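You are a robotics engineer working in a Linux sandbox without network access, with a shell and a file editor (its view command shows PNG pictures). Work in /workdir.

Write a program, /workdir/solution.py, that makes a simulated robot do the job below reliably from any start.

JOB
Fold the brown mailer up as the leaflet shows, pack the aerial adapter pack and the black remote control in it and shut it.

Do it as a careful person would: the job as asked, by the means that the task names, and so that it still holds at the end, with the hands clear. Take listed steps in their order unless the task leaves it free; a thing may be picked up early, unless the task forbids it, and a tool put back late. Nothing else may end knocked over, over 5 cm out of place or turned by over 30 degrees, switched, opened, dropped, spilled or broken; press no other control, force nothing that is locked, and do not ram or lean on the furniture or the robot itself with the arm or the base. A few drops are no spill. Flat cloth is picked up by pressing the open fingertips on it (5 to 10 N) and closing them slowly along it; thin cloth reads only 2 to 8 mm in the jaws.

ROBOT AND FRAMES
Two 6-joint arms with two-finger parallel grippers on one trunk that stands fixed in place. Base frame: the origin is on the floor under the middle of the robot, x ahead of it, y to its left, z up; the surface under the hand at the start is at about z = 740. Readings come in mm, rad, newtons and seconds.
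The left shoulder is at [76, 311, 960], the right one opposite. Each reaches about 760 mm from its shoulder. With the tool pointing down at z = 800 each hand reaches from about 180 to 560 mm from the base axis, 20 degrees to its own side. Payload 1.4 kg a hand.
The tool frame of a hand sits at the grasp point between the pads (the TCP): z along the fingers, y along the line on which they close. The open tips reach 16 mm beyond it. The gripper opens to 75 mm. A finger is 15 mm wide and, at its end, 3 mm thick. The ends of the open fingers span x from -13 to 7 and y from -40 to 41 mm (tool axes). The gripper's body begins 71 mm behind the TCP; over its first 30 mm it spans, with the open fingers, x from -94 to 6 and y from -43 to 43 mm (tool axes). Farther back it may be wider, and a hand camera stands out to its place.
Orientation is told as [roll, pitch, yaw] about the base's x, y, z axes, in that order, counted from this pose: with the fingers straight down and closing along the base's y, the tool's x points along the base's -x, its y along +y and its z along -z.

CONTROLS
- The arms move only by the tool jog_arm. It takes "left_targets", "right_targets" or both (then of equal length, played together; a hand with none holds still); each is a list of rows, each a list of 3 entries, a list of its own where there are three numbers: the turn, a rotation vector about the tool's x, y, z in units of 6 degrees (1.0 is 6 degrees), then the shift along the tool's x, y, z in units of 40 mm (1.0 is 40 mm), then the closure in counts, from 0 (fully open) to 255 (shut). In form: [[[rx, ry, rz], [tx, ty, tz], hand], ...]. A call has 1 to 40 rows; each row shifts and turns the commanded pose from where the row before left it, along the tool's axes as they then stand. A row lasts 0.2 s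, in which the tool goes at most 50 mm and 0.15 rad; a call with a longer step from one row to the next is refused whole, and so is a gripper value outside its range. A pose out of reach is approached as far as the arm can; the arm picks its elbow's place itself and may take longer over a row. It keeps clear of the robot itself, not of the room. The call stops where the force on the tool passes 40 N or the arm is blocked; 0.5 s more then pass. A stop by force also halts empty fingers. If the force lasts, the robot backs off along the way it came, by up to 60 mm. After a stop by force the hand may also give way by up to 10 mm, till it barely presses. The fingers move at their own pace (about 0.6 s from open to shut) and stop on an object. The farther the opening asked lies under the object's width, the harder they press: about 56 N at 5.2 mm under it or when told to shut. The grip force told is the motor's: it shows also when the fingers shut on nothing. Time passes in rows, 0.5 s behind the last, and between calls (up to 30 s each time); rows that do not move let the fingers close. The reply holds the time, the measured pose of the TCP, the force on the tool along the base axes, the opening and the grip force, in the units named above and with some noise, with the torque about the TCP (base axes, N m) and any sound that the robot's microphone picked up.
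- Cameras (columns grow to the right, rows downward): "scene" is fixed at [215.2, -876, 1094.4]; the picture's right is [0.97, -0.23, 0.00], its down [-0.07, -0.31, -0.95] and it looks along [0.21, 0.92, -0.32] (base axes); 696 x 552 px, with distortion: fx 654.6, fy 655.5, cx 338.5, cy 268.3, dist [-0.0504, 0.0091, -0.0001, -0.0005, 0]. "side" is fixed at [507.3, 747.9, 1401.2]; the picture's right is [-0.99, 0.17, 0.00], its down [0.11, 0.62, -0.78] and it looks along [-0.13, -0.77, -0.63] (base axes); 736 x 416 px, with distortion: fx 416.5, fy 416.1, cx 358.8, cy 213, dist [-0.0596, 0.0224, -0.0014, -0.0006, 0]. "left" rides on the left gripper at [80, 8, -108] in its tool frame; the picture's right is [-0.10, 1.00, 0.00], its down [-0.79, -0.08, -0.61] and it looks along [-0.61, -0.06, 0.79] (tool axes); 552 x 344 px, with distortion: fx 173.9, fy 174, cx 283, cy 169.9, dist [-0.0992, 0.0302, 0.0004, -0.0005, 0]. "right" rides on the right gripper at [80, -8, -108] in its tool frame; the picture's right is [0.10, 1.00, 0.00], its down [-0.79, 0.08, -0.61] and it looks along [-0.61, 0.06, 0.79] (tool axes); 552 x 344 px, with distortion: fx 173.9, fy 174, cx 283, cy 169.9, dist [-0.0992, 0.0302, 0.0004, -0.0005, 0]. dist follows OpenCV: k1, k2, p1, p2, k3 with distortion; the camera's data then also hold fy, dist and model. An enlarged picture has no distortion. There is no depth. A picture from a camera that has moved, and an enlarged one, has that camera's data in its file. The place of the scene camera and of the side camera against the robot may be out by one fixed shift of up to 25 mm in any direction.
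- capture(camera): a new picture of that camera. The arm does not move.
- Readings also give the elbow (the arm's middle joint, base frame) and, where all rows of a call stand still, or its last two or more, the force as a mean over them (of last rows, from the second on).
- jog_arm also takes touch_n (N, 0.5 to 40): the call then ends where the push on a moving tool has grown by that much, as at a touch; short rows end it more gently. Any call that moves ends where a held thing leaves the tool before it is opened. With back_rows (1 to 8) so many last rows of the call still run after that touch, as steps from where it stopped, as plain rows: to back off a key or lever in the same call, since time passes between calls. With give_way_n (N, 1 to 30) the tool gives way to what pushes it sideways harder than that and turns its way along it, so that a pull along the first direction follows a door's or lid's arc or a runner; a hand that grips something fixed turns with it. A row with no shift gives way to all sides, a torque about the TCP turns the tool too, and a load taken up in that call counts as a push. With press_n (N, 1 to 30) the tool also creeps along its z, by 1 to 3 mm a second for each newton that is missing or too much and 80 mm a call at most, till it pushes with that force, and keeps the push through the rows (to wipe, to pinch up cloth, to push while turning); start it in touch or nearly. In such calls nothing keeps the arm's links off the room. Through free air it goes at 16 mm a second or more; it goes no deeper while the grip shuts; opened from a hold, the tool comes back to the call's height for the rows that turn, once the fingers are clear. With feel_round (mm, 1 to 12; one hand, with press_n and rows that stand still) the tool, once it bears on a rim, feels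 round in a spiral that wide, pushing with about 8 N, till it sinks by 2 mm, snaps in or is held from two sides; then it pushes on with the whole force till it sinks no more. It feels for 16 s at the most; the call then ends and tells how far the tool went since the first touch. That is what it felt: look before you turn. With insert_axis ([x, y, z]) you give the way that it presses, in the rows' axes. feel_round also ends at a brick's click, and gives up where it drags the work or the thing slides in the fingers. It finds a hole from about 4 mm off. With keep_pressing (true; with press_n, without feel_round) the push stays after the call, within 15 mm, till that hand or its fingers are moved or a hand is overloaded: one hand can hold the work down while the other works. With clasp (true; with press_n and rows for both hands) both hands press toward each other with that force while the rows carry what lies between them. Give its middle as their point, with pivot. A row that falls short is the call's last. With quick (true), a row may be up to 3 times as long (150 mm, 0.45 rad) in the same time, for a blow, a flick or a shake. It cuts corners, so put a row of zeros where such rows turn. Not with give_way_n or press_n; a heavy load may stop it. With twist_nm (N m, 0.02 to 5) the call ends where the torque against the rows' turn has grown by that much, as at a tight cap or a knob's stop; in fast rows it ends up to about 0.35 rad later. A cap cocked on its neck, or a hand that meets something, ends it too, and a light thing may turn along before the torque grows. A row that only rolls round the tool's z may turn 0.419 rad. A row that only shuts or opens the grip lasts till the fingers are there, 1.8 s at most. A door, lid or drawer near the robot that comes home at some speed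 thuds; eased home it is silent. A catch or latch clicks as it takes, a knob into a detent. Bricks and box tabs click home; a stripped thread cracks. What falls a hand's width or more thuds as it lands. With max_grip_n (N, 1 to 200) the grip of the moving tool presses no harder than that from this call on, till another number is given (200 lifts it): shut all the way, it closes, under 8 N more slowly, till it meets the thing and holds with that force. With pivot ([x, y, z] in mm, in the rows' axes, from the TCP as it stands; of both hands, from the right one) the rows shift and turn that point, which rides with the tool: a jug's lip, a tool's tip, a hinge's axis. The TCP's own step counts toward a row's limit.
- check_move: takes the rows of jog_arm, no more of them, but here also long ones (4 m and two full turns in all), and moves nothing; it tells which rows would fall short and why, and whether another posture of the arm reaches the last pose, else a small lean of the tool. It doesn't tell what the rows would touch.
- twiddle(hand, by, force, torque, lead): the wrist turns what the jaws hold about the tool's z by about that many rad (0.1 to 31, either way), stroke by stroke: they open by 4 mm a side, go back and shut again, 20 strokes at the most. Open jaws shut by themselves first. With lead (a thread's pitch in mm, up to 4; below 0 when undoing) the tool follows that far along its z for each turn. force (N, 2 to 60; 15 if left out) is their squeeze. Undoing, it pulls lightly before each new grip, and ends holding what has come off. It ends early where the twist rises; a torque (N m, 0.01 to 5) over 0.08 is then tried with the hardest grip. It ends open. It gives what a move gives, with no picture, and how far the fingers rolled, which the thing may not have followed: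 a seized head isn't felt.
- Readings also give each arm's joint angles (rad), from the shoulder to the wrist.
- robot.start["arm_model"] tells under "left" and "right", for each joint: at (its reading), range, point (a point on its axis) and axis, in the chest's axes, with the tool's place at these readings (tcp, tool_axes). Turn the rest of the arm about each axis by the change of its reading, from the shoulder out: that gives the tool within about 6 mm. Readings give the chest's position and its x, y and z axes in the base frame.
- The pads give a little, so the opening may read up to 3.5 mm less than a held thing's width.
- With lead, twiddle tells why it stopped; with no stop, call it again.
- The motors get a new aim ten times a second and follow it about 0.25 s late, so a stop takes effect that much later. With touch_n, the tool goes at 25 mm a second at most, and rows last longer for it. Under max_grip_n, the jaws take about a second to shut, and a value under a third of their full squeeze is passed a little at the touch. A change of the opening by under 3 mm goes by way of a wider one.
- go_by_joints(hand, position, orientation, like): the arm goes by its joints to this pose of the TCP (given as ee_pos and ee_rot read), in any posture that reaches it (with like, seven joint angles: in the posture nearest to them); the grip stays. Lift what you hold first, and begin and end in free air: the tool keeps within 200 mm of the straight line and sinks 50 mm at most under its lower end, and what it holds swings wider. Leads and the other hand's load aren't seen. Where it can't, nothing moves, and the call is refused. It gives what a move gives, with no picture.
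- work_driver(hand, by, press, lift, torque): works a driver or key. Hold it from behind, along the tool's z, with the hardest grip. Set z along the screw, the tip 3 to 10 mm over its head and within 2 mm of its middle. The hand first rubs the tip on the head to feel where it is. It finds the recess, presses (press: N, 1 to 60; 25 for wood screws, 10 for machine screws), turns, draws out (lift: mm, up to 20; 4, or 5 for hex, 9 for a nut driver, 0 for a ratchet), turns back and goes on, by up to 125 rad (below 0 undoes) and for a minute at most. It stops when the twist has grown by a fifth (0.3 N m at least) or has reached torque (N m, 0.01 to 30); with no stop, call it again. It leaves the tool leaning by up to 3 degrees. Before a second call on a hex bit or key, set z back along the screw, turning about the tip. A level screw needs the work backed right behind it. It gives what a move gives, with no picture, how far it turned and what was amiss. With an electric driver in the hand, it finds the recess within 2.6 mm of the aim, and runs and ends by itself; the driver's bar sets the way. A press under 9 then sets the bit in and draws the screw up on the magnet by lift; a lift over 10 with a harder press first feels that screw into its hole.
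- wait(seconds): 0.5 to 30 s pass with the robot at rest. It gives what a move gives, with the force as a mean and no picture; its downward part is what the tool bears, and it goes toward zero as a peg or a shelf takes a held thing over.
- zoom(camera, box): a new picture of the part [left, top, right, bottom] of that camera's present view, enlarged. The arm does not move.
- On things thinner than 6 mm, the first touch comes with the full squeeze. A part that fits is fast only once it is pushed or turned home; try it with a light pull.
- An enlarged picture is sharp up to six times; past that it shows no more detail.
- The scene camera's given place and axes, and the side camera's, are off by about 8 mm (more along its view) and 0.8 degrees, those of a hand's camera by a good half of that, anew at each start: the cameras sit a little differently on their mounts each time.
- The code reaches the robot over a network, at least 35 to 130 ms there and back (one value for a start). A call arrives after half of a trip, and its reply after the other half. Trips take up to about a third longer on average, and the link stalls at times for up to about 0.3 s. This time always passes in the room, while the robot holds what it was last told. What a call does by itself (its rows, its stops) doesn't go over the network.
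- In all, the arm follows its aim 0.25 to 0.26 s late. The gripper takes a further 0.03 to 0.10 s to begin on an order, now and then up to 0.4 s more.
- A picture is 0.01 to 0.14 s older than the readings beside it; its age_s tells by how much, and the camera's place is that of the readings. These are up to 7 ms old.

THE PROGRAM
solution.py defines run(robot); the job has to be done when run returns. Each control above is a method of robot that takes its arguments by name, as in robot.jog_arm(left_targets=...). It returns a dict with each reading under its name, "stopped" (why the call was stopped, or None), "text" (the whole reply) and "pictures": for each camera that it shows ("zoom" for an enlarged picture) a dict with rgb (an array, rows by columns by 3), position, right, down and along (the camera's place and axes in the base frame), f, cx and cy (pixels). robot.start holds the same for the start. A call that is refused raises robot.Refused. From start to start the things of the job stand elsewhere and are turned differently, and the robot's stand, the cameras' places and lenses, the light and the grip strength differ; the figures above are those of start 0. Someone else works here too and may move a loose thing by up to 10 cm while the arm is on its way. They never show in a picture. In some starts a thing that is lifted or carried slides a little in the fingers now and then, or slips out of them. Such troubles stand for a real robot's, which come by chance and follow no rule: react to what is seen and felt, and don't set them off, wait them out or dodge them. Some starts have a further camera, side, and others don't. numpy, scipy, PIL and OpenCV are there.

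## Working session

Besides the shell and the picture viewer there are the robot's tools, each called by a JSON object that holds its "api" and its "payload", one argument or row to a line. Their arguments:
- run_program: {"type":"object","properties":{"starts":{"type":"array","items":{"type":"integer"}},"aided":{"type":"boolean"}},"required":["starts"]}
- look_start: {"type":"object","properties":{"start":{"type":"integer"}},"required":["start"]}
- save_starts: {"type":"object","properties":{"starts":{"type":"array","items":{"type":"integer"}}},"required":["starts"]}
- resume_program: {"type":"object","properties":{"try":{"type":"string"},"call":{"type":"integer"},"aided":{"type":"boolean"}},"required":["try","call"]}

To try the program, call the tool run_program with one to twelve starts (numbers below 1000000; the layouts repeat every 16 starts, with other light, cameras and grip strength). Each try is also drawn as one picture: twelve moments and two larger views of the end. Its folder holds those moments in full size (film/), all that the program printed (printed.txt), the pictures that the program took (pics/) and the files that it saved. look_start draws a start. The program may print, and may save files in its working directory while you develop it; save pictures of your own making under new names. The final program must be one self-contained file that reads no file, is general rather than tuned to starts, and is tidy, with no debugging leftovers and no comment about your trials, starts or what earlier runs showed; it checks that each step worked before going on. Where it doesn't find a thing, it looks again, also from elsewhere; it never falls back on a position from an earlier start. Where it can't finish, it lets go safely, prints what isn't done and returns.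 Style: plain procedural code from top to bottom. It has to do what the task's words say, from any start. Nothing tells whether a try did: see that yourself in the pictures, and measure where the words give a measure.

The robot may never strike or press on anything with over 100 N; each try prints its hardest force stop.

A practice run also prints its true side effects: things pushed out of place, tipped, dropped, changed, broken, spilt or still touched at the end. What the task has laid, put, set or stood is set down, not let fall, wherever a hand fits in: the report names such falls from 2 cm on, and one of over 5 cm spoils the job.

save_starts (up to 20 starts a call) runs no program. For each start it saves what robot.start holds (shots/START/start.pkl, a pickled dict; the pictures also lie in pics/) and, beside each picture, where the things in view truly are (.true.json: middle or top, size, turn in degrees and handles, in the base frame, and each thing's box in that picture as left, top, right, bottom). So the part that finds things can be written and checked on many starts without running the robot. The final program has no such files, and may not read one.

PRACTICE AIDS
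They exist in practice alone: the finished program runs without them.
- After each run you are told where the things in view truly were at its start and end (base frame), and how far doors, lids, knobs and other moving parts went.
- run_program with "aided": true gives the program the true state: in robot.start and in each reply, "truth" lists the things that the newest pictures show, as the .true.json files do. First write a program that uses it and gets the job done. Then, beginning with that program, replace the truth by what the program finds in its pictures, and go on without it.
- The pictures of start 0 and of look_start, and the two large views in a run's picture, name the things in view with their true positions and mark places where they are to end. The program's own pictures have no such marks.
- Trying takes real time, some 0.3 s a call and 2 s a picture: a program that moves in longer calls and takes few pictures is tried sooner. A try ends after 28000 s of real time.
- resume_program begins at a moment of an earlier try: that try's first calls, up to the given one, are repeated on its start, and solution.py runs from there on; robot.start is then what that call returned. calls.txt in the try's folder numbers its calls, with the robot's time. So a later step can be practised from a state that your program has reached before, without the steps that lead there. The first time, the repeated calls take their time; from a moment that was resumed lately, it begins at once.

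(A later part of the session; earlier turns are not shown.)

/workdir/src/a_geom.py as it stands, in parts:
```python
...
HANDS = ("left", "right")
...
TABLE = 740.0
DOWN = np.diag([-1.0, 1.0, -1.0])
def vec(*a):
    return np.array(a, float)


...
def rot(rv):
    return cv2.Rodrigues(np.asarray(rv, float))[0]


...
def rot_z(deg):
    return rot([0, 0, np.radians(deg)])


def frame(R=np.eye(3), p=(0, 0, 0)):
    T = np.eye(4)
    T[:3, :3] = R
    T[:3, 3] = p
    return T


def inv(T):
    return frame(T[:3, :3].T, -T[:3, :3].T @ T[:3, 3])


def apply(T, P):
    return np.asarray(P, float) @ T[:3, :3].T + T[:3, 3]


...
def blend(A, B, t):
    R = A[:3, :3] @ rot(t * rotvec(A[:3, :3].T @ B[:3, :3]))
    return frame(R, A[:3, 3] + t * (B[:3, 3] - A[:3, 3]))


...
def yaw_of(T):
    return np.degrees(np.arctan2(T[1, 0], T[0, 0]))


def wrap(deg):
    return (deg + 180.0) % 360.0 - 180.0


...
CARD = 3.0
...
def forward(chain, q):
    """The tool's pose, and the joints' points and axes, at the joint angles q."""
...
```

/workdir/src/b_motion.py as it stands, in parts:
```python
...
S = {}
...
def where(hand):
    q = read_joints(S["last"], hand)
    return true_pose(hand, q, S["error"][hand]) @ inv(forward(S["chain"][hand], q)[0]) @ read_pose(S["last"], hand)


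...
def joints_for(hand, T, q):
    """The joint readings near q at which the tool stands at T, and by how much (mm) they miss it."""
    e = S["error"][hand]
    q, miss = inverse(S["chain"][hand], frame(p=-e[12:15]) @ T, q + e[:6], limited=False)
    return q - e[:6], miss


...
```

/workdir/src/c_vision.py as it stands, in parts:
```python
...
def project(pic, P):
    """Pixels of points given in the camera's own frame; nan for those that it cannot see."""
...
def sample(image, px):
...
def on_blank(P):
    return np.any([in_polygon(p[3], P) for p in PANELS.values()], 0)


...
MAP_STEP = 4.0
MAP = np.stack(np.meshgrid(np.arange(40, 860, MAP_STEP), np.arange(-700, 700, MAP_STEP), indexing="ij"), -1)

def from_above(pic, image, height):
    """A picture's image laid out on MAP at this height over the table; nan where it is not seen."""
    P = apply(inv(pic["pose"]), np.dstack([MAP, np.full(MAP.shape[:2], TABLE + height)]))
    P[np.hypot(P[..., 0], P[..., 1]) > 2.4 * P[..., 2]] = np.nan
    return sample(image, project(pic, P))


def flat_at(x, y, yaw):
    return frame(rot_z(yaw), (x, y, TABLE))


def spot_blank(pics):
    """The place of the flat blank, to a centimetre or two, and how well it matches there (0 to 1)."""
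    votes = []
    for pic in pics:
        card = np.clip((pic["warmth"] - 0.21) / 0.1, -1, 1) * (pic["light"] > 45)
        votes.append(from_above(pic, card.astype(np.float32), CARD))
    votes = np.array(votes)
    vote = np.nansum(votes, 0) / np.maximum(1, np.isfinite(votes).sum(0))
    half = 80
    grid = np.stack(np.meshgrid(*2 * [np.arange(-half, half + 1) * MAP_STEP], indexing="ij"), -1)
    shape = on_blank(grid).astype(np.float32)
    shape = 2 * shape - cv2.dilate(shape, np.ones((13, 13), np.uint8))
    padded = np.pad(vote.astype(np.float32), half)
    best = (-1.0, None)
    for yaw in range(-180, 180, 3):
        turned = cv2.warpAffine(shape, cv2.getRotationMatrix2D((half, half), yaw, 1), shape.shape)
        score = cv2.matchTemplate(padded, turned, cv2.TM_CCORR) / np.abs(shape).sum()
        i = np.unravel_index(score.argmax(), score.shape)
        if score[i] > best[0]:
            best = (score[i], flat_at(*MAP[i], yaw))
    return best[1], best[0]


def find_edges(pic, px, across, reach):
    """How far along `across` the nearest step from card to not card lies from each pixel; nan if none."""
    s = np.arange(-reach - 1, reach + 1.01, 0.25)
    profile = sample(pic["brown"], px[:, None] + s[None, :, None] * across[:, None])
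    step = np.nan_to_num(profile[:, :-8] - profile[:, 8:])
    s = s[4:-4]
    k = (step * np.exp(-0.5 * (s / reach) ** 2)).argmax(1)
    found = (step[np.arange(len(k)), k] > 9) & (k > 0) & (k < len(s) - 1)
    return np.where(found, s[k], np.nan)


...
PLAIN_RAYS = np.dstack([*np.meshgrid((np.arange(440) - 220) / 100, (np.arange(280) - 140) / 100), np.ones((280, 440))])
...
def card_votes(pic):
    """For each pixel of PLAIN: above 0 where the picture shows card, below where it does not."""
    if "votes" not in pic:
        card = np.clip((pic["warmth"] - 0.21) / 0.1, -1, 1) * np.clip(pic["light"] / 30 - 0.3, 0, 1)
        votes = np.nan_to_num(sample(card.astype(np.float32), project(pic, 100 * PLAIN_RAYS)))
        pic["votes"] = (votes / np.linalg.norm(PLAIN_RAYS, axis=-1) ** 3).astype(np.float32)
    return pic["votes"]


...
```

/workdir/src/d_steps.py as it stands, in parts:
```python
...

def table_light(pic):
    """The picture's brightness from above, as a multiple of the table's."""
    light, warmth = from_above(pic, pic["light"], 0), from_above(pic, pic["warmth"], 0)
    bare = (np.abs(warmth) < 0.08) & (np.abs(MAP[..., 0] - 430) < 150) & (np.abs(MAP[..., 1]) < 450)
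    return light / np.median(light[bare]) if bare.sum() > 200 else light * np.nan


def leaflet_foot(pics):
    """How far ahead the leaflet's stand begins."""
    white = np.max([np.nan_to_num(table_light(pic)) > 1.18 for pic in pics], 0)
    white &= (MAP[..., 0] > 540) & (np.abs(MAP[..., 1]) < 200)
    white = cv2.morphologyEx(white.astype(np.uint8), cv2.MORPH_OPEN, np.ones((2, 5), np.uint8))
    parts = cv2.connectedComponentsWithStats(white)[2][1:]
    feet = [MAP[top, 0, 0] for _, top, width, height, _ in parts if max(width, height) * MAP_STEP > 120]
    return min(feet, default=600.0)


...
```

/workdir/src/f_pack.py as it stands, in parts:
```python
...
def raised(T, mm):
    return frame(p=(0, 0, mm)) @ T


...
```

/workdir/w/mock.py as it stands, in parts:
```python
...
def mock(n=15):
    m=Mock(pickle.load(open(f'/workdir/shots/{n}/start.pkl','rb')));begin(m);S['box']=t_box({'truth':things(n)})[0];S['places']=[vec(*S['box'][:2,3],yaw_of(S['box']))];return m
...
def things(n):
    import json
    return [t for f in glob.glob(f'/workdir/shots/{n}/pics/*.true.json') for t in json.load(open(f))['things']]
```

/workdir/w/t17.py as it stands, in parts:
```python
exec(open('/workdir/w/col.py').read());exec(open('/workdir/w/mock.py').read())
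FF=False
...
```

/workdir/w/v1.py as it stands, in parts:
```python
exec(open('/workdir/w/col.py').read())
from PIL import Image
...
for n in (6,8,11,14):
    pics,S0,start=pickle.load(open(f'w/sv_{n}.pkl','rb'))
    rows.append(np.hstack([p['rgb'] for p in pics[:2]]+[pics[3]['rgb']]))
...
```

View /workdir/w/m.png

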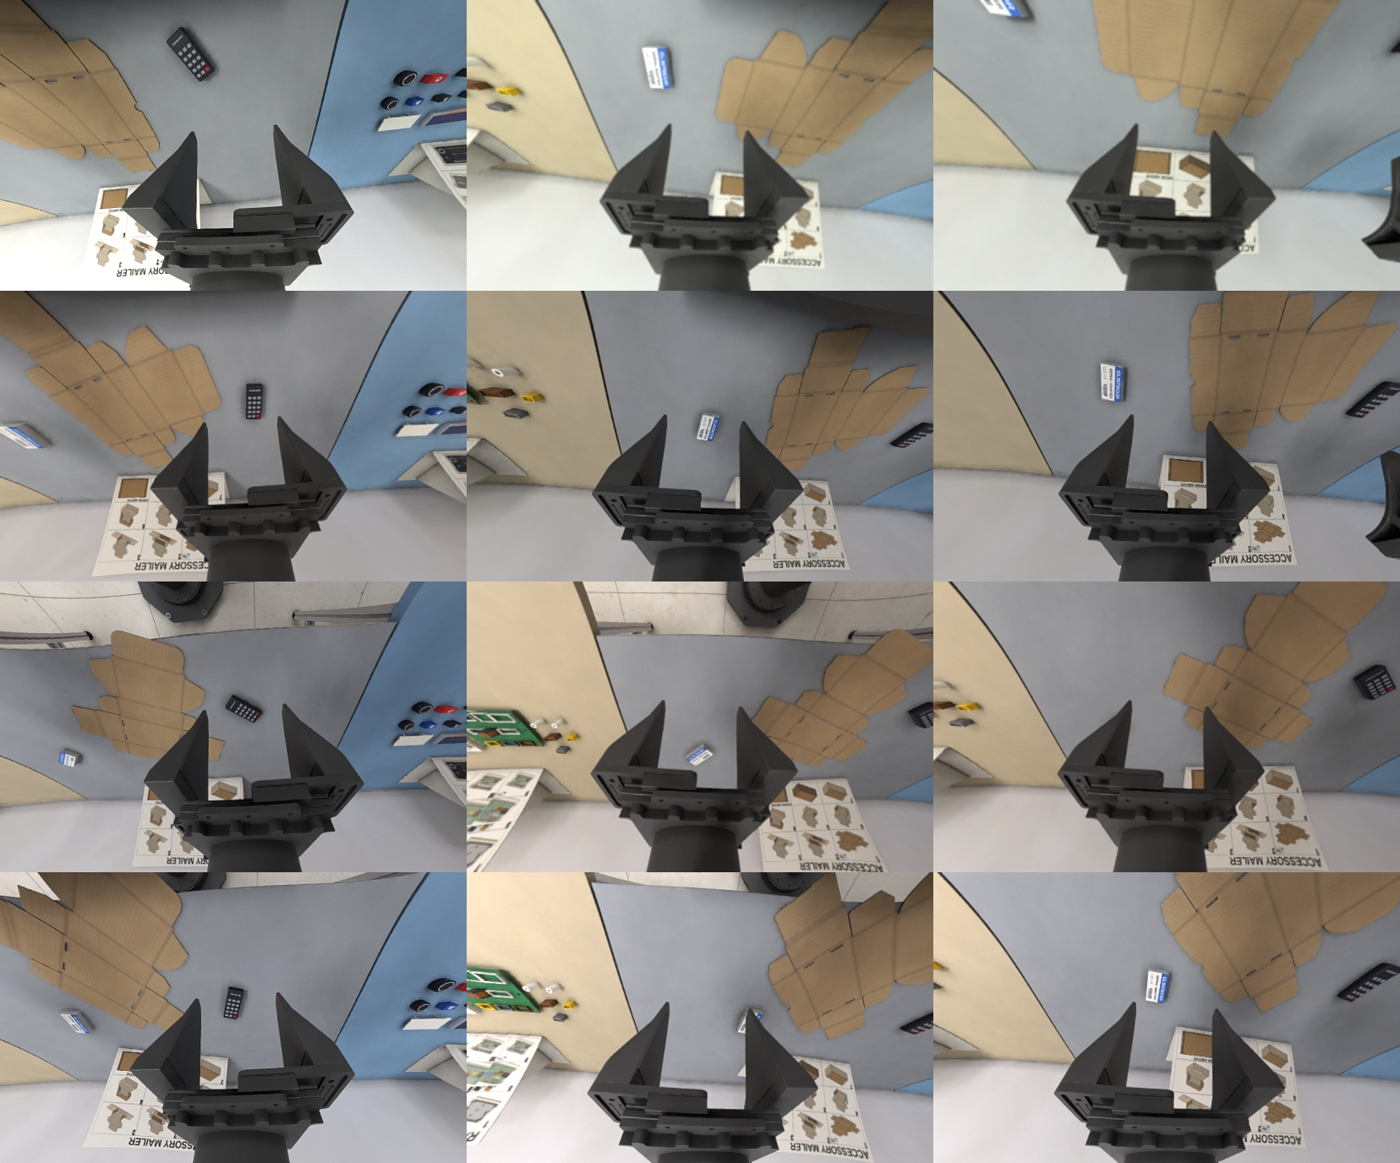

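```bash
cd /workdir && python3 - <<'E'
s=open('src/c_vision.py').read()
s=s.replace('''def from_above(pic, image, height):
    """A picture's image laid out on MAP at this height over the table; nan where it is not seen."""
    P = apply(inv(pic["pose"]), np.dstack([MAP, np.full(MAP.shape[:2], TABLE + height)]))''','''def from_above(pic, image, height, grid=MAP):
    """A picture's image laid out on a grid at this height over the table; nan where it is not seen."""
    P = apply(inv(pic["pose"]), np.dstack([grid, np.full(grid.shape[:2], TABLE + height)]))''')
a=s.index('def spot_blank');b=s.index('def find_edges')
s=s[:a]+'''def square(half, step):
    return np.stack(np.meshgrid(*2 * [np.arange(-half, half + 1) * step], indexing="ij"), -1)


def mean_vote(votes):
    votes = np.array(votes)
    return (np.nansum(votes, 0) / np.maximum(1, np.isfinite(votes).sum(0))).astype(np.float32)


def best_match(vote, grid, shape, yaws):
    """Where on the grid, and turned by which of the yaws, the shape agrees best with the votes; and how well."""
    half = len(shape) // 2
    padded, best = np.pad(vote, half), (None, -9.0)
    for yaw in yaws:
        turned = cv2.warpAffine(shape, cv2.getRotationMatrix2D((half, half), float(yaw), 1), shape.shape)
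        score = cv2.matchTemplate(padded, turned, cv2.TM_CCORR) / np.abs(shape).sum()
        i = np.unravel_index(score.argmax(), score.shape)
        if score[i] > best[1]:
            best = (flat_at(*grid[i], yaw), score[i])
    return best


def card_likeness(pic):
    return (np.clip((pic["warmth"] - 0.21) / 0.1, -1, 1) * np.clip(pic["light"] / 30 - 0.3, 0, 1)).astype(np.float32)


def spot_blank(pics):
    """The place of the flat blank, to a centimetre or two, and how well it matches there (0 to 1)."""
    shape = on_blank(square(80, MAP_STEP)).astype(np.float32)
    shape = 2 * shape - cv2.dilate(shape, np.ones((13, 13), np.uint8))
    return best_match(mean_vote([from_above(pic, card_likeness(pic), CARD) for pic in pics]), MAP, shape, range(-180, 180, 3))


THINGS = {"aerial adapter pack": (80, 45, 20), "black remote control": (92, 40, 18)}


def table_level(pic):
    """How bright the bare table is in this picture."""
    light, warmth = from_above(pic, pic["light"], 0), from_above(pic, pic["warmth"], 0)
    bare = (np.abs(warmth) < 0.08) & (np.abs(MAP[..., 0] - 430) < 150) & (np.abs(MAP[..., 1]) < 480)
    return np.median(light[bare]) if bare.sum() > 200 else np.nanmedian(pic["light"])


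def thing_votes(pic, name, grid, floor):
    """Above 0 where the picture shows the thing's colours: black, or white and blue."""
    light, black = pic["light"] / table_level(pic), "black" in name
    if black:
        like = np.minimum((0.56 - light) / 0.1, (0.25 - pic["warmth"]) / 0.08)
    else:
        like = np.maximum(np.minimum((light - 1.17) / 0.08, (0.17 - pic["warmth"]) / 0.05), (-0.4 - pic["warmth"]) / 0.15)
    vote = from_above(pic, np.clip(like, -1, 1).astype(np.float32), floor + THINGS[name][2] * (0.5 if black else 0.9), grid)
    size = int(12 / (grid[1, 0, 0] - grid[0, 0, 0])) | 1
    filled = cv2.morphologyEx(np.nan_to_num(vote, nan=-1), cv2.MORPH_CLOSE, np.ones((size, size), np.uint8))
    return np.where(np.isfinite(vote), filled, np.nan)


def spot_thing(pics, name, near=None, floor=0):
    """The thing's place, with its length along the first axis; None if it is not seen on the table, or near `near`."""
    length, width, _ = THINGS[name]

    def match(grid, yaws):
        step = grid[1, 0, 0] - grid[0, 0, 0]
        outside = (np.abs(square(int(70 / step), step)) - (length / 2, width / 2)).max(-1)
        inner, rim = np.clip(0.5 - outside / step, 0, 1), np.clip(0.5 - (outside - 14) / step, 0, 1)
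        vote = mean_vote([thing_votes(pic, name, grid, floor) for pic in pics])
        vote[(grid[..., 0] < 150) | (grid[..., 0] > 700) | (np.abs(grid[..., 1]) > 640)] = -1
        return best_match(vote, grid, (2 * inner - rim).astype(np.float32), yaws)
    T = match(MAP if near is None else square(45, 4.0) + near[:2, 3], range(0, 180, 10))[0]
    T, score = match(square(75, 1.0) + T[:2, 3], yaw_of(T) + np.arange(-14, 15, 2)); S["dbg"] = score
    return T if score > 0.5 else None


'''+s[b:]
s=s.replace('''        card = np.clip((pic["warmth"] - 0.21) / 0.1, -1, 1) * np.clip(pic["light"] / 30 - 0.3, 0, 1)
        votes = np.nan_to_num(sample(card.astype(np.float32), project(pic, 100 * PLAIN_RAYS)))''','''        votes = np.nan_to_num(sample(card_likeness(pic), project(pic, 100 * PLAIN_RAYS)))''')
open('src/c_vision.py','w').write(s)
s=open('src/d_steps.py').read()
a=s.index('def table_light');b=s.index('def leaflet_foot')
s=s[:a]+s[b:]
s=s.replace('np.nan_to_num(table_light(pic)) > 1.18','from_above(pic, pic["light"], 0) > 1.18 * table_level(pic)')
open('src/d_steps.py','w').write(s)
E
cat > w/v2.py <<'E'
exec(open('/workdir/w/col.py').read());exec(open('/workdir/w/mock.py').read())
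def truth_of(n,name):
    t=[t for t in things(n) if t['name']==name][0]
    return flat_at(*t['centre'][:2],t['yaw']+90*(t['size'][1]>t['size'][0]))
for n in (6,8,11,14):
    pics,S0,start=pickle.load(open(f'w/sv_{n}.pkl','rb'));S.update(S0)
    for name in THINGS:
        t0=time.time();T=spot_thing(pics,name);W=truth_of(n,name)
        print(n,name[:6],round(S['dbg'],2),None if T is None else ((inv(W)@T)[:2,3].round(1),round(wrap(2*yaw_of(inv(W)@T))/2)),round(time.time()-t0,1),'foot',leaflet_foot(pics),spot_blank(pics)[1].round(2))
for n in range(16):
    m=mock(n);o=f'{n}'
    for name in THINGS:
        W=truth_of(n,name);h=HANDS[int(W[1,3]<0)];o+=f' | {W[0,3]:.0f},{W[1,3]:.0f},{wrap(2*yaw_of(W))/2:.0f}:'
        for fin in (0,180):
            best=[]
            for pitch in (33,15,0,48):
                R=rot_z(yaw_of(W)+fin)@DOWN@rot((0,-np.radians(pitch),0));T=frame(R,W[:3,3]+(0,0,6)-R@vec(0,0,16))
                q=S['usual'][h];mar=99
                for X in [blend(forward(S['chain'][h],q)[0],raised(T,80),t) for t in (.3,.6,1)]+[T]:
                    q,miss=joints_for(h,X,q)
                rg=S['chain'][h]['range'];mar=np.degrees(np.minimum(q-rg[:,0],rg[:,1]-q)).min();c=apply(T,(88,0,-120))
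                if miss<1 and mar>8 and c[0]>190 and forward(S['chain'][h],q)[1][4,0]>190: best.append(pitch)
            if best:o+=f' {wrap(yaw_of(W)+fin):.0f}{best}'.replace(', ','/')
    print(o)
E
python3 w/v2.py
```

```text
6 aerial 0.73 (array([ 1.5, -4.2]), -1) 0.4 foot 648.0 0.85
6 black  0.71 (array([-2.7,  1.4]), 5) 0.3 foot 648.0 0.85
8 aerial 0.78 (array([0., 0.]), 0) 0.3 foot 672.0 0.85
8 black  0.69 (array([-1.,  2.]), 1) 0.3 foot 672.0 0.85
11 aerial 0.55 (array([157.6, 410.8]), 46) 0.3 foot 756.0 0.86
11 black  0.69 (array([3.3, 2.3]), 1) 0.3 foot 756.0 0.86
14 aerial 0.79 (array([-0.9, -1.1]), 0) 0.3 foot 656.0 0.83
14 black  0.7 (array([1.9, 0.5]), -1) 0.3 foot 656.0 0.83
0 | 436,-421,39: 39[33/15/0/48] | 423,341,81: 81[33/15/0/48] -99[15/0]
1 | 354,-286,-69: -69[33/15/0/48] 111[15/0] | 441,231,58: -122[0] 58[33/15/0/48]
2 | 335,-336,-42: -42[33/15/0/48] | 403,321,-12: -12[33/15/0/48]
3 | 422,-440,-89: -89[33/15/0/48] 91[0] | 381,302,13: 13[33/15/0/48]
4 | 338,-267,28: 28[33/15/0] | 282,410,62: 62[33/15/0]
5 | 400,-526,-17: -17[33/15/0/48] | 489,159,17: 17[33/15/0/48]
6 | 312,-479,7: 7[15/0] | 257,230,27:
7 | 301,-244,-54: -54[33/15/0/48] 126[0] | 293,221,-58: -58[33/15/0/48]
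8 | 444,-325,-4: -4[33/15/0/48] | 373,340,-1: -1[33/15/0/48]
9 | 240,-448,24: -156[0] | 331,259,-59: -59[33/15/0/48]
10 | 386,-381,-29: -29[33/15/0/48] | 559,201,84: 84[15/0] -96[33/15/0/48]
11 | 588,-366,-46: -46[33/15/48] | 426,299,55: 55[33/15/0/48]
12 | 425,-437,87: 87[15/0] -93[33/15/0/48] | 555,219,11: 11[33/15/48]
13 | 419,-401,83: 83[15/0] -97[33/15/0/48] | 520,355,44: 44[33/15/0/48]
14 | 488,-237,-8: -8[33/15/0/48] | 441,274,-15: -15[33/15/0/48]
15 | 283,-416,65: 65[33/15/0] -115[33/15/0] | 354,287,6: 6[33/15/0]
```

```bash
cd /workdir && cat w/e14.py w/e20.py; cat w/logs.sh; grep -h "dragged\|foot" runs/01[5-9]*/log.txt runs/01[5-9]*/printed.txt runs/02[0-2]*/log.txt 2>/dev/null | cut -c1-200 | head -14; cat runs/049*/log.txt | cut -c1-170 | grep -v "^MARK" | tail -22
```

```text
def main(robot):
    robot=restore(robot,'020','sv',True);S['flip']=1;S['angles']={}
    L,R=HANDS
    S['box']=S['box']@frame(rot_z(1))
    robot.capture(camera='side')
    fold_back_wall(L,R);mark('back')
    robot.capture(camera='side')
    fold_front_wall(R,L);mark('front');relocate()
    turn_lid_away(R,385);robot.capture(camera='side');S['last']=robot.wait(seconds=0.5);relocate();mark('turned')
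    fold_ears(R,L,False);S['flip']=-1;fold_ears(L,R,True);relocate();mark('ears');S['flip']=1
    roll_side(R,L);snap(r=130,c=(60,0,40));snap('side',r=130,c=(60,0,40))
def both_cams():
    S['robot'].capture(camera='side')
def main(robot):
    robot=restore(robot,'056','ears')
    L,R=HANDS
    global note
    n0=note;note=lambda t,*a: n0(t) if t in('palm','released') else None
    robot.capture(camera='side');S['last']=robot.wait(seconds=0.5)
    roll_side(L,R);let_go(R);S['flip']=1;relocate();absolute()
    hold_front(L,R);roll_side(R,L);let_go(L);relocate();absolute()
    for h,name,u in ((R,'adapter',28),(L,'remote',-33)):
        xy,along,t=t_thing(name)
        w=pick(h,xy-(h==L)*vec(-4,0),along);pack(h,w,u)
        xy,along,t=t_thing(name) or (None,0,None)
        if t: say(name,apply(inv(S['box']),t['centre']),along-yaw_of(S['box'])-90)
    absolute();mark('packed');note=n0
    robot.capture(camera='scene');S['last']=robot.wait(seconds=0.5);note('start');relocate()
    say([np.round(gap(S['aim'][h],read_pose(S['last'],h)),3) for h in HANDS])
    S['flip']=-1;hold_lid(L);S['flip']=1
    fold_wing(R);snap(r=170,c=(0,30,110));S['flip']=-1;leave_wing(L);robot.capture(camera='side')
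    fold_wing(L);S['flip']=1;mark('wings');robot.capture(camera='scene')
    if t_angles().get('wing-',170)<140: return
    leave_wing(R);bend_tuck(R);S['flip']=-1;leave_wing(L);S['flip']=1;relocate();snap(r=170,c=(0,30,110));mark('bent')
    robot.capture(camera='scene');S['last']=robot.wait(seconds=0.5);note('ready')
    if t_angles().get('tuck',60)<35: return
    tuck_in(R,L);robot.capture(camera='scene');press_lid(R);snap(r=170,c=(0,0,50));snap('side',r=170,c=(0,0,50))
#!/bin/bash
n=$(ls -d /workdir/runs/* | tail -1 | sed 's/.*runs\///; s/_.*//')
for d in /workdir/runs/${1:-$n}_*; do echo "== $d"; cat $d/log.txt | cut -c1-${2:-230}; done
foot 764.0
foot 764.0
foot 776.0
foot 620.0
foot 636.0
foot 620.0
dragged t=38 L[184 -198 215]F[0 -1 0]w75 R[-127 384 213]F[0 -1 0]w75 off0,-1,0,z1,t0  vs wanted 1,17,-28
dragged t=49 L[42 -62 143]F[1 0 0]w75 R[-74 196 141]F[-1 0 0]w75 off-0,-1,-0,z1,t0  vs wanted 8,14,-24
dragged t=59 L[37 -58 143]F[0 0 1]w75 R[-61 201 144]F[-1 0 0]w75 off-0,-1,0,z1,t0  vs wanted 9,10,-20
dragged t=68 L[32 -57 145]F[1 0 0]w75 R[-51 209 142]F[0 0 0]w75 off-0,-1,1,z1,t0  vs wanted 7,9,-18
dragged t=78 L[33 -59 143]F[-2 0 0]w75 R[-45 211 142]F[0 0 0]w75 off-1,-1,1,z1,t0  vs wanted 7,7,-16
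dragged t=88 L[30 -58 141]F[0 0 -1]w75 R[-33 213 141]F[1 1 -1]w75 off-1,-1,0,z0,t0  vs wanted 5,6,-13
    drag_blank(flat_at(min(400,foot-250),-83*s,90*s-90),foot-20)
foot 636.0
flat t=253 L[-52 -59 23]F[-1 2 1]w0 off0,1,0,z0,t0 front=63 frontE-=172
ear t=256 L[-154 -27  40]F[0 0 -2]w0 off0,1,0,z0,t0 front=72 frontE-=93
front up t=261 L[-128 -93  44]F[0 -1 0]w0 off0,1,0,z0,t0 front=90
pushed t=269 L[-117  51 132]F[0 4 0]w0 off0,0,0,z0,t0 back=89 lid=-7 wing-=26
back up t=271 L[-179  95 130]F[0 -2 0]w0 off0,0,0,z0,t0 wing-=10
ears t=277 L[-198 -20 129]F[1 0 0]w0 R[188 -42 128]F[-1 2 0]w0 off0,0,0,z0,t0 
held t=281 L[-41 -32  1]F[-2 1 25]w0 R[207 -26 28]F[0 0 0]w62 off0,0,0,z0,t0 
push t=283 R[190 -29  3]F[7 2 3]w63 off0,0,0,z0,t0 
lifted t=286 R[146 -23 50]F[3 0 2]w62 off-1,1,0,z0,t0 back=73 inner+=59 top+=16 wing+=8
left t=288 R[217 -30 82]F[1 0 -1]w62 off-1,1,0,z0,t0 inner+=30 top+=4
under t=291 R[184 -29 14]F[2 1 0]w0 off-1,1,0,z0,t0 inner+=33 outer+=2
stands t=295 R[90 -28 83]F[1 0 2]w0 off-1,1,0,z0,t0 inner+=38 outer+=84 top+=8
roll 130 60 75 t=296 R[107 -30 63]F[0 -1 2]w75 off-1,1,0,z0,t0 inner+=51 outer+=71 top+=11
roll 94 60 75 t=298 R[75 -28 62]F[2 2 -1]w74 off-1,1,0,z0,t0 inner+=46 outer+=90
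roll 93 45 72 t=299 R[67 -28 57]F[1 0 1]w74 off-1,1,0,z0,t0 inner+=61 top+=15
roll 93 30 64 t=300 R[64 -28 49]F[2 -2 2]w67 off-1,1,0,z0,t0 inner+=82
roll 93 15 52 t=302 R[66 -28 40]F[2 -2 1]w52 off-1,1,0,z0,t0 inner+=104
roll 93 0 40 t=304 R[72 -27 32]F[3 -1 3]w39 off-1,1,0,z0,t0 backE+=90 inner+=120 top+=20
roll 93 0 24 t=305 R[78 -26 32]F[3 -3 8]w28 off-1,1,0,z0,t0 top+=28
roll 90 0 0 t=306 R[81 -25 33]F[-2 2 3]w24 off-1,1,0,z0,t0 top+=34
open t=307 R[77 -25 35]F[-2 2 1]w45 off-1,1,0,z0,t0 inner+=112 top+=27
rolled t=312 L[-191 -44 126]F[1 2 1]w0 R[191 -31 110]F[-1 1 1]w44 off-1,1,1,z0,t0 backE+=87 inner+=68 outer+=48 top+=14
```

```bash
cd /workdir && wc -l src/*.py && cat src/a_geom.py src/b_motion.py
```

```text
  185 src/a_geom.py
  158 src/b_motion.py
  429 src/c_vision.py
   99 src/d_steps.py
  198 src/e_fold.py
   31 src/f_pack.py
  110 src/g_shut.py
 1210 total
import re

import numpy as np
import cv2
from scipy.optimize import least_squares
from scipy.spatial.transform import Rotation

# ---------------------------------------------------------------- frames

HANDS = ("left", "right")
SIDE = {"left": 1, "right": -1}
OTHER = {"left": "right", "right": "left"}
TABLE = 740.0
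DOWN = np.diag([-1.0, 1.0, -1.0])


def vec(*a):
    return np.array(a, float)


def unit(v):
    v = np.asarray(v, float)
    return v / np.linalg.norm(v)


def rot(rv):
    return cv2.Rodrigues(np.asarray(rv, float))[0]


def rotvec(R):
    return Rotation.from_matrix(R).as_rotvec()


def rot_z(deg):
    return rot([0, 0, np.radians(deg)])


def frame(R=np.eye(3), p=(0, 0, 0)):
    T = np.eye(4)
    T[:3, :3] = R
    T[:3, 3] = p
    return T


def inv(T):
    return frame(T[:3, :3].T, -T[:3, :3].T @ T[:3, 3])


def apply(T, P):
    return np.asarray(P, float) @ T[:3, :3].T + T[:3, 3]


def turn_about(point, axis, rad):
    R = rot(np.asarray(axis, float) * rad)
    return frame(R, point - R @ point)


def twist(x):
    return frame(rot(x[3:6]), x[:3])


def blend(A, B, t):
    R = A[:3, :3] @ rot(t * rotvec(A[:3, :3].T @ B[:3, :3]))
    return frame(R, A[:3, 3] + t * (B[:3, 3] - A[:3, 3]))


def gap(A, B):
    return np.linalg.norm(A[:3, 3] - B[:3, 3]), np.linalg.norm(rotvec(A[:3, :3].T @ B[:3, :3]))


def yaw_of(T):
    return np.degrees(np.arctan2(T[1, 0], T[0, 0]))


def wrap(deg):
    return (deg + 180.0) % 360.0 - 180.0


# ---------------------------------------------------------------- the mailer
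# Its frame: u along the floor's long side, v from the front wall to the lid, w up from the table.

CARD = 3.0


def mirrored(half):
    return half + [(-u, v) for u, v in half[::-1]]


def make_panels():
    """name: (parent, a point on the crease, the crease's axis, outline in the flat blank)"""
    notch = [(11.2, -119.4), (9.7, -113.8), (5.6, -109.7), (0.1, -108.4)]
    tuck = [(77.2, 229), (77.2, 263.5), (75.2, 272.4), (70.3, 279.2), (63.3, 283.7), (55, 285.3)]
    panels = {
        "floor": (None, None, None, mirrored([(93.3, -56.5), (93.3, 56.5)])),
        "front": ("floor", (0, -56.5), (-1, 0), mirrored([(90.2, -56.5), (90.2, -119.4)] + notch)),
        "back": ("floor", (0, 56.5), (1, 0), mirrored([(90.2, 56.5), (90.2, 119.4)])),
        "lid": ("back", (0, 119.4), (1, 0), mirrored([(82, 119.4), (82, 229)])),
        "tuck": ("lid", (0, 229), (1, 0), mirrored(tuck)),
    }
    ear = [(90.2, 59.8), (138.7, 59.8), (142.3, 63.6), (142.3, 101.6), (117.7, 115.3), (90.2, 117.2)]
    outer = [(93.3, 56.3), (99.3, 57.8), (156.3, 57.8)]
    inner = [(163.2, 53.6), (223.5, 50.7), (223.5, 40.6), (226.5, 38.6), (226.5, 20.8), (223.5, 18.8)]
    wing = [(82, 122), (90.2, 123.2), (100, 127.4), (109.2, 134.2), (117.8, 143), (135.2, 168.2),
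            (135.2, 203), (82, 222)]
    for s, tag in ((1, "+"), (-1, "-")):
        def side(points):
            return [(s * u, v) for u, v in points]

        def both(points):
            return side(points + [(u, -v) for u, v in points[::-1]])
        axis = (0, -s)
        panels["front ear" + tag] = ("front", (s * 90.0, 0), axis, side([(u, -v) for u, v in ear]))
        panels["back ear" + tag] = ("back", (s * 90.0, 0), axis, side(ear))
        panels["outer" + tag] = ("floor", (s * 93.3, 0), axis, both(outer))
        panels["top" + tag] = ("outer" + tag, (s * 156.3, 0), axis, both([(156.3, 53.8), (163.2, 53.6)]))
        panels["inner" + tag] = ("top" + tag, (s * 163.2, 0), axis, both(inner))
        panels["wing" + tag] = ("lid", (s * 82.0, 0), axis, side(wing))
    return panels


PANELS = make_panels()
SLOTS = [[(s * 84.6, t * 18.0), (s * 89.2, t * 18.0), (s * 89.2, t * 41.7), (s * 84.6, t * 41.7)]
         for s in (1, -1) for t in (1, -1)]


def panel_frames(angles):
    """Where each panel is, in the mailer's frame, with the creases at these angles (degrees)."""
    out = {}
    for name, (parent, point, axis, _) in PANELS.items():
        if parent is None:
            out[name] = np.eye(4)
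        else:
            hinge = turn_about(vec(*point, CARD / 2), vec(*axis, 0), np.radians(angles.get(name, 0.0)))
            out[name] = out[parent] @ hinge
    return out


# ---------------------------------------------------------------- the arms

JOINTS = [0, 1, 3, 4, 5, 6]


def arm_chain(start, hand):
    m = start["arm_model"][hand]
    chest = vec(0, 0, 960.0)
    return {"at": np.array(m["at"])[JOINTS], "range": np.array(m["range"])[JOINTS],
            "point": np.array(m["point"])[JOINTS] + chest,
            "axis": np.array([unit(m["axis"][j]) for j in JOINTS]),
            "tool": frame(Rotation.from_matrix(np.array(m["tool_axes"]).T).as_matrix(), m["tcp"] + chest)}


def forward(chain, q):
    """The tool's pose, and the joints' points and axes, at the joint angles q."""
    T = np.eye(4)
    points, axes = [], []
    for j in range(6):
        points.append(T[:3, :3] @ chain["point"][j] + T[:3, 3])
        axes.append(T[:3, :3] @ chain["axis"][j])
        T = T @ turn_about(chain["point"][j], chain["axis"][j], q[j] - chain["at"][j])
    return T @ chain["tool"], np.array(points), np.array(axes)


def inverse(chain, goal, q, limited=True):
    """Joint angles near q for the pose, and by how much (mm) they miss it."""
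    q = np.array(q, float)
    for _ in range(60):
        T, points, axes = forward(chain, q)
        e = np.r_[goal[:3, 3] - T[:3, 3], 200 * rotvec(goal[:3, :3] @ T[:3, :3].T)]
        if np.linalg.norm(e) < 0.02:
            break
        J = np.vstack([np.cross(axes, T[:3, 3] - points).T, 200 * axes.T])
        step = np.linalg.solve(J.T @ J + 20 * np.eye(6), J.T @ e)
        q += step * min(1.0, 0.4 / np.abs(step).max())
        if limited:
            q = np.clip(q, chain["range"][:, 0], chain["range"][:, 1])
    return q, np.linalg.norm(e)


def read_pose(reply, hand):
    R = Rotation.from_euler("xyz", reply[hand + "_ee_rot"]).as_matrix() @ DOWN
    return frame(R, reply[hand + "_ee_pos"])


def read_joints(reply, hand):
    return np.array(reply[hand + "_joint angles"])[JOINTS]

# ---------------------------------------------------------------- moving
# Poses are true ones unless they are called aims: an aim is what the arm has to be told, and would read.


class Trouble(Exception):
    """A step did not work and the job cannot go on."""


S = {}


def begin(robot):
    S.clear()
    S.update(clicks=0, angles={}, sightings=[], places=[], robot=robot, last=robot.start, aim={}, grip={}, chain={}, error={}, usual={}, q={})
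    for hand in HANDS:
        S["chain"][hand] = arm_chain(robot.start, hand)
        S["aim"][hand] = read_pose(robot.start, hand)
        S["q"][hand] = read_joints(robot.start, hand)
        S["grip"][hand] = 0
        S["error"][hand] = np.zeros(15)
        S["usual"][hand] = inverse(S["chain"][hand], own_side(hand, 350, 150, 800), S["q"][hand])[0]


def true_pose(hand, q, e):
    """The tool's pose at the joint readings q. The errors e: joints, camera mount, the arm's stand."""
    return frame(p=e[12:15]) @ forward(S["chain"][hand], q + e[:6])[0]


def where(hand):
    q = read_joints(S["last"], hand)
    return true_pose(hand, q, S["error"][hand]) @ inv(forward(S["chain"][hand], q)[0]) @ read_pose(S["last"], hand)


def fingertip(hand):
    return apply(where(hand), (0, 0, 16))


def aimed(hand):
    q = inverse(S["chain"][hand], S["aim"][hand], S["q"][hand], limited=False)[0]
    return true_pose(hand, q, S["error"][hand])


def joints_for(hand, T, q):
    """The joint readings near q at which the tool stands at T, and by how much (mm) they miss it."""
    e = S["error"][hand]
    q, miss = inverse(S["chain"][hand], frame(p=-e[12:15]) @ T, q + e[:6], limited=False)
    return q - e[:6], miss


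def within_range(hand, q):
    low, high = S["chain"][hand]["range"].T
    return np.clip(q, low + 0.02, high - 0.02)


def aims_for(hand, poses):
    q, out = S["q"][hand], []
    for T in poses:
        q, miss = joints_for(hand, T, q)
        if miss + 40 * np.abs(q - within_range(hand, q)).max() > 3:
            raise Trouble(f"the {hand} hand does not reach {np.round(T[:3, 3])}")
        out.append(forward(S["chain"][hand], within_range(hand, q))[0])
    return out


STIFFNESS = vec(70, 70, 56, 9.2, 9.5, 9.2) * 1000


def pressing(hand, T, force, point=(0, 0, 16)):
    """The pose to ask of the soft arm so that it stands at T and exerts this force (N) with a point of the tool."""
    q = joints_for(hand, T, S["q"][hand])[0]
    P, points, axes = forward(S["chain"][hand], q)
    torque = np.cross(axes, apply(P, point) - points) @ np.asarray(force, float)
    return true_pose(hand, q + torque / STIFFNESS, S["error"][hand])


def counts(opening):
    return int(np.clip(round(255 * (1 - opening / 75.0)), 0, 255))


def row_between(A, B, grip):
    D = inv(A) @ B
    return [(rotvec(D[:3, :3]) / np.radians(6)).tolist(), (D[:3, 3] / 40).tolist(), int(grip)]


def pieces(A, B, mm, rad):
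    d, a = gap(A, B)
    return max(1, int(np.ceil(max(d / mm, a / rad))))


def send(aims, grips=None, **options):
    """Plays equally long lists of aims (one a row) on one hand or both. Returns why it ended early, or None.
    Card that gives way between the jaws stops a call and slackens both arms: they take up their aims again."""
    n, done = len(next(iter(aims.values()))), 0
    while done < n:
        before, rows = dict(S["aim"]), {hand + "_targets": [] for hand in aims}
        for i in range(done, min(n, done + 40)):
            for hand, poses in aims.items():
                S["grip"][hand] = grips[hand][min(i, len(grips[hand]) - 1)] if hand in (grips or {}) else S["grip"][hand]
                rows[hand + "_targets"].append(row_between(S["aim"][hand], poses[i], S["grip"][hand]))
                S["aim"][hand] = poses[i]
        reply = S["last"] = S["robot"].jog_arm(**rows, **options)
        S["clicks"] += str(reply.get("heard")).count("click")
        why = reply["stopped"]
        for hand in HANDS:
            S["q"][hand] = read_joints(reply, hand)
            short = [v for k, v in reply.items() if k.startswith(hand + " hand out of reach")]
            if reply["stopped"] or short:
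                S["aim"][hand] = read_pose(reply, hand)
                why = why or short[0]
        slack = re.search(r"row (\d+).*held thing left", why or "")
        if why and not slack:
            return why
        done += int(slack[1]) if slack else 40
        if slack:
            wanted = {hand: aims[hand][min(done, n) - 1] if hand in aims else before[hand] for hand in HANDS}
            for hand in grips or {}:
                S["grip"][hand] = grips[hand][min(done, len(grips[hand])) - 1]
            m = max(pieces(S["aim"][hand], wanted[hand], 15, 0.1) for hand in HANDS)
            why = send({hand: [blend(S["aim"][hand], wanted[hand], (j + 1) / m) for j in range(m)] for hand in HANDS})
            if why:
                return why
    return None


def move(paths, mm=40.0, rad=0.13, opening=None, rest=0, **options):
    """Takes hands through lists of poses on straight lines, at `mm` a row, in step with each other.
    An opening is one number, or one for each pose."""
    at = {hand: aimed(hand) for hand in paths}
    poses, grips = {hand: [] for hand in paths}, {hand: [] for hand in opening or {}}
    for i in range(max(len(p) for p in paths.values())):
        to = {hand: p[min(i, len(p) - 1)] for hand, p in paths.items()}
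        n = max(pieces(at[hand], to[hand], mm, rad) for hand in paths)
        for hand in paths:
            poses[hand] += [blend(at[hand], to[hand], (j + 1) / n) for j in range(n)]
        for hand in grips:
            span = [opening[hand]] * 2 if np.isscalar(opening[hand]) else (opening[hand][max(i - 1, 0)], opening[hand][i])
            grips[hand] += [counts(x) for x in np.linspace(*span, n + 1)[:-1]]
        at = to
    return send({hand: aims_for(hand, poses[hand] + rest * poses[hand][-1:]) for hand in paths}, grips, **options)


def jaws(hand, opening, rows=2, **options):
    """Opens or shuts a hand that stands still. Returns the opening that it reads then."""
    send({hand: rows * [S["aim"][hand]]}, {hand: [counts(opening)]}, **options)
    return S["last"][hand + "_width"]


def tool(p, yaw=0.0, lean=0.0, toward=0.0):
    """A tool pose: fin toward `yaw`, the fingers leaning by `lean` so that they point toward `toward`."""
    t = np.radians(toward)
    return frame(rot(np.radians(lean) * vec(np.sin(t), -np.cos(t), 0)) @ rot_z(yaw) @ DOWN, p)


def own_side(hand, x, out, z, yaw=0.0, lean=0.0, toward=90.0):
    """A pose on the hand's own side; its angles count from straight ahead toward the other hand."""
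    s = SIDE[hand]
    return tool((x, s * out, z), -s * yaw, lean, -s * toward)
```

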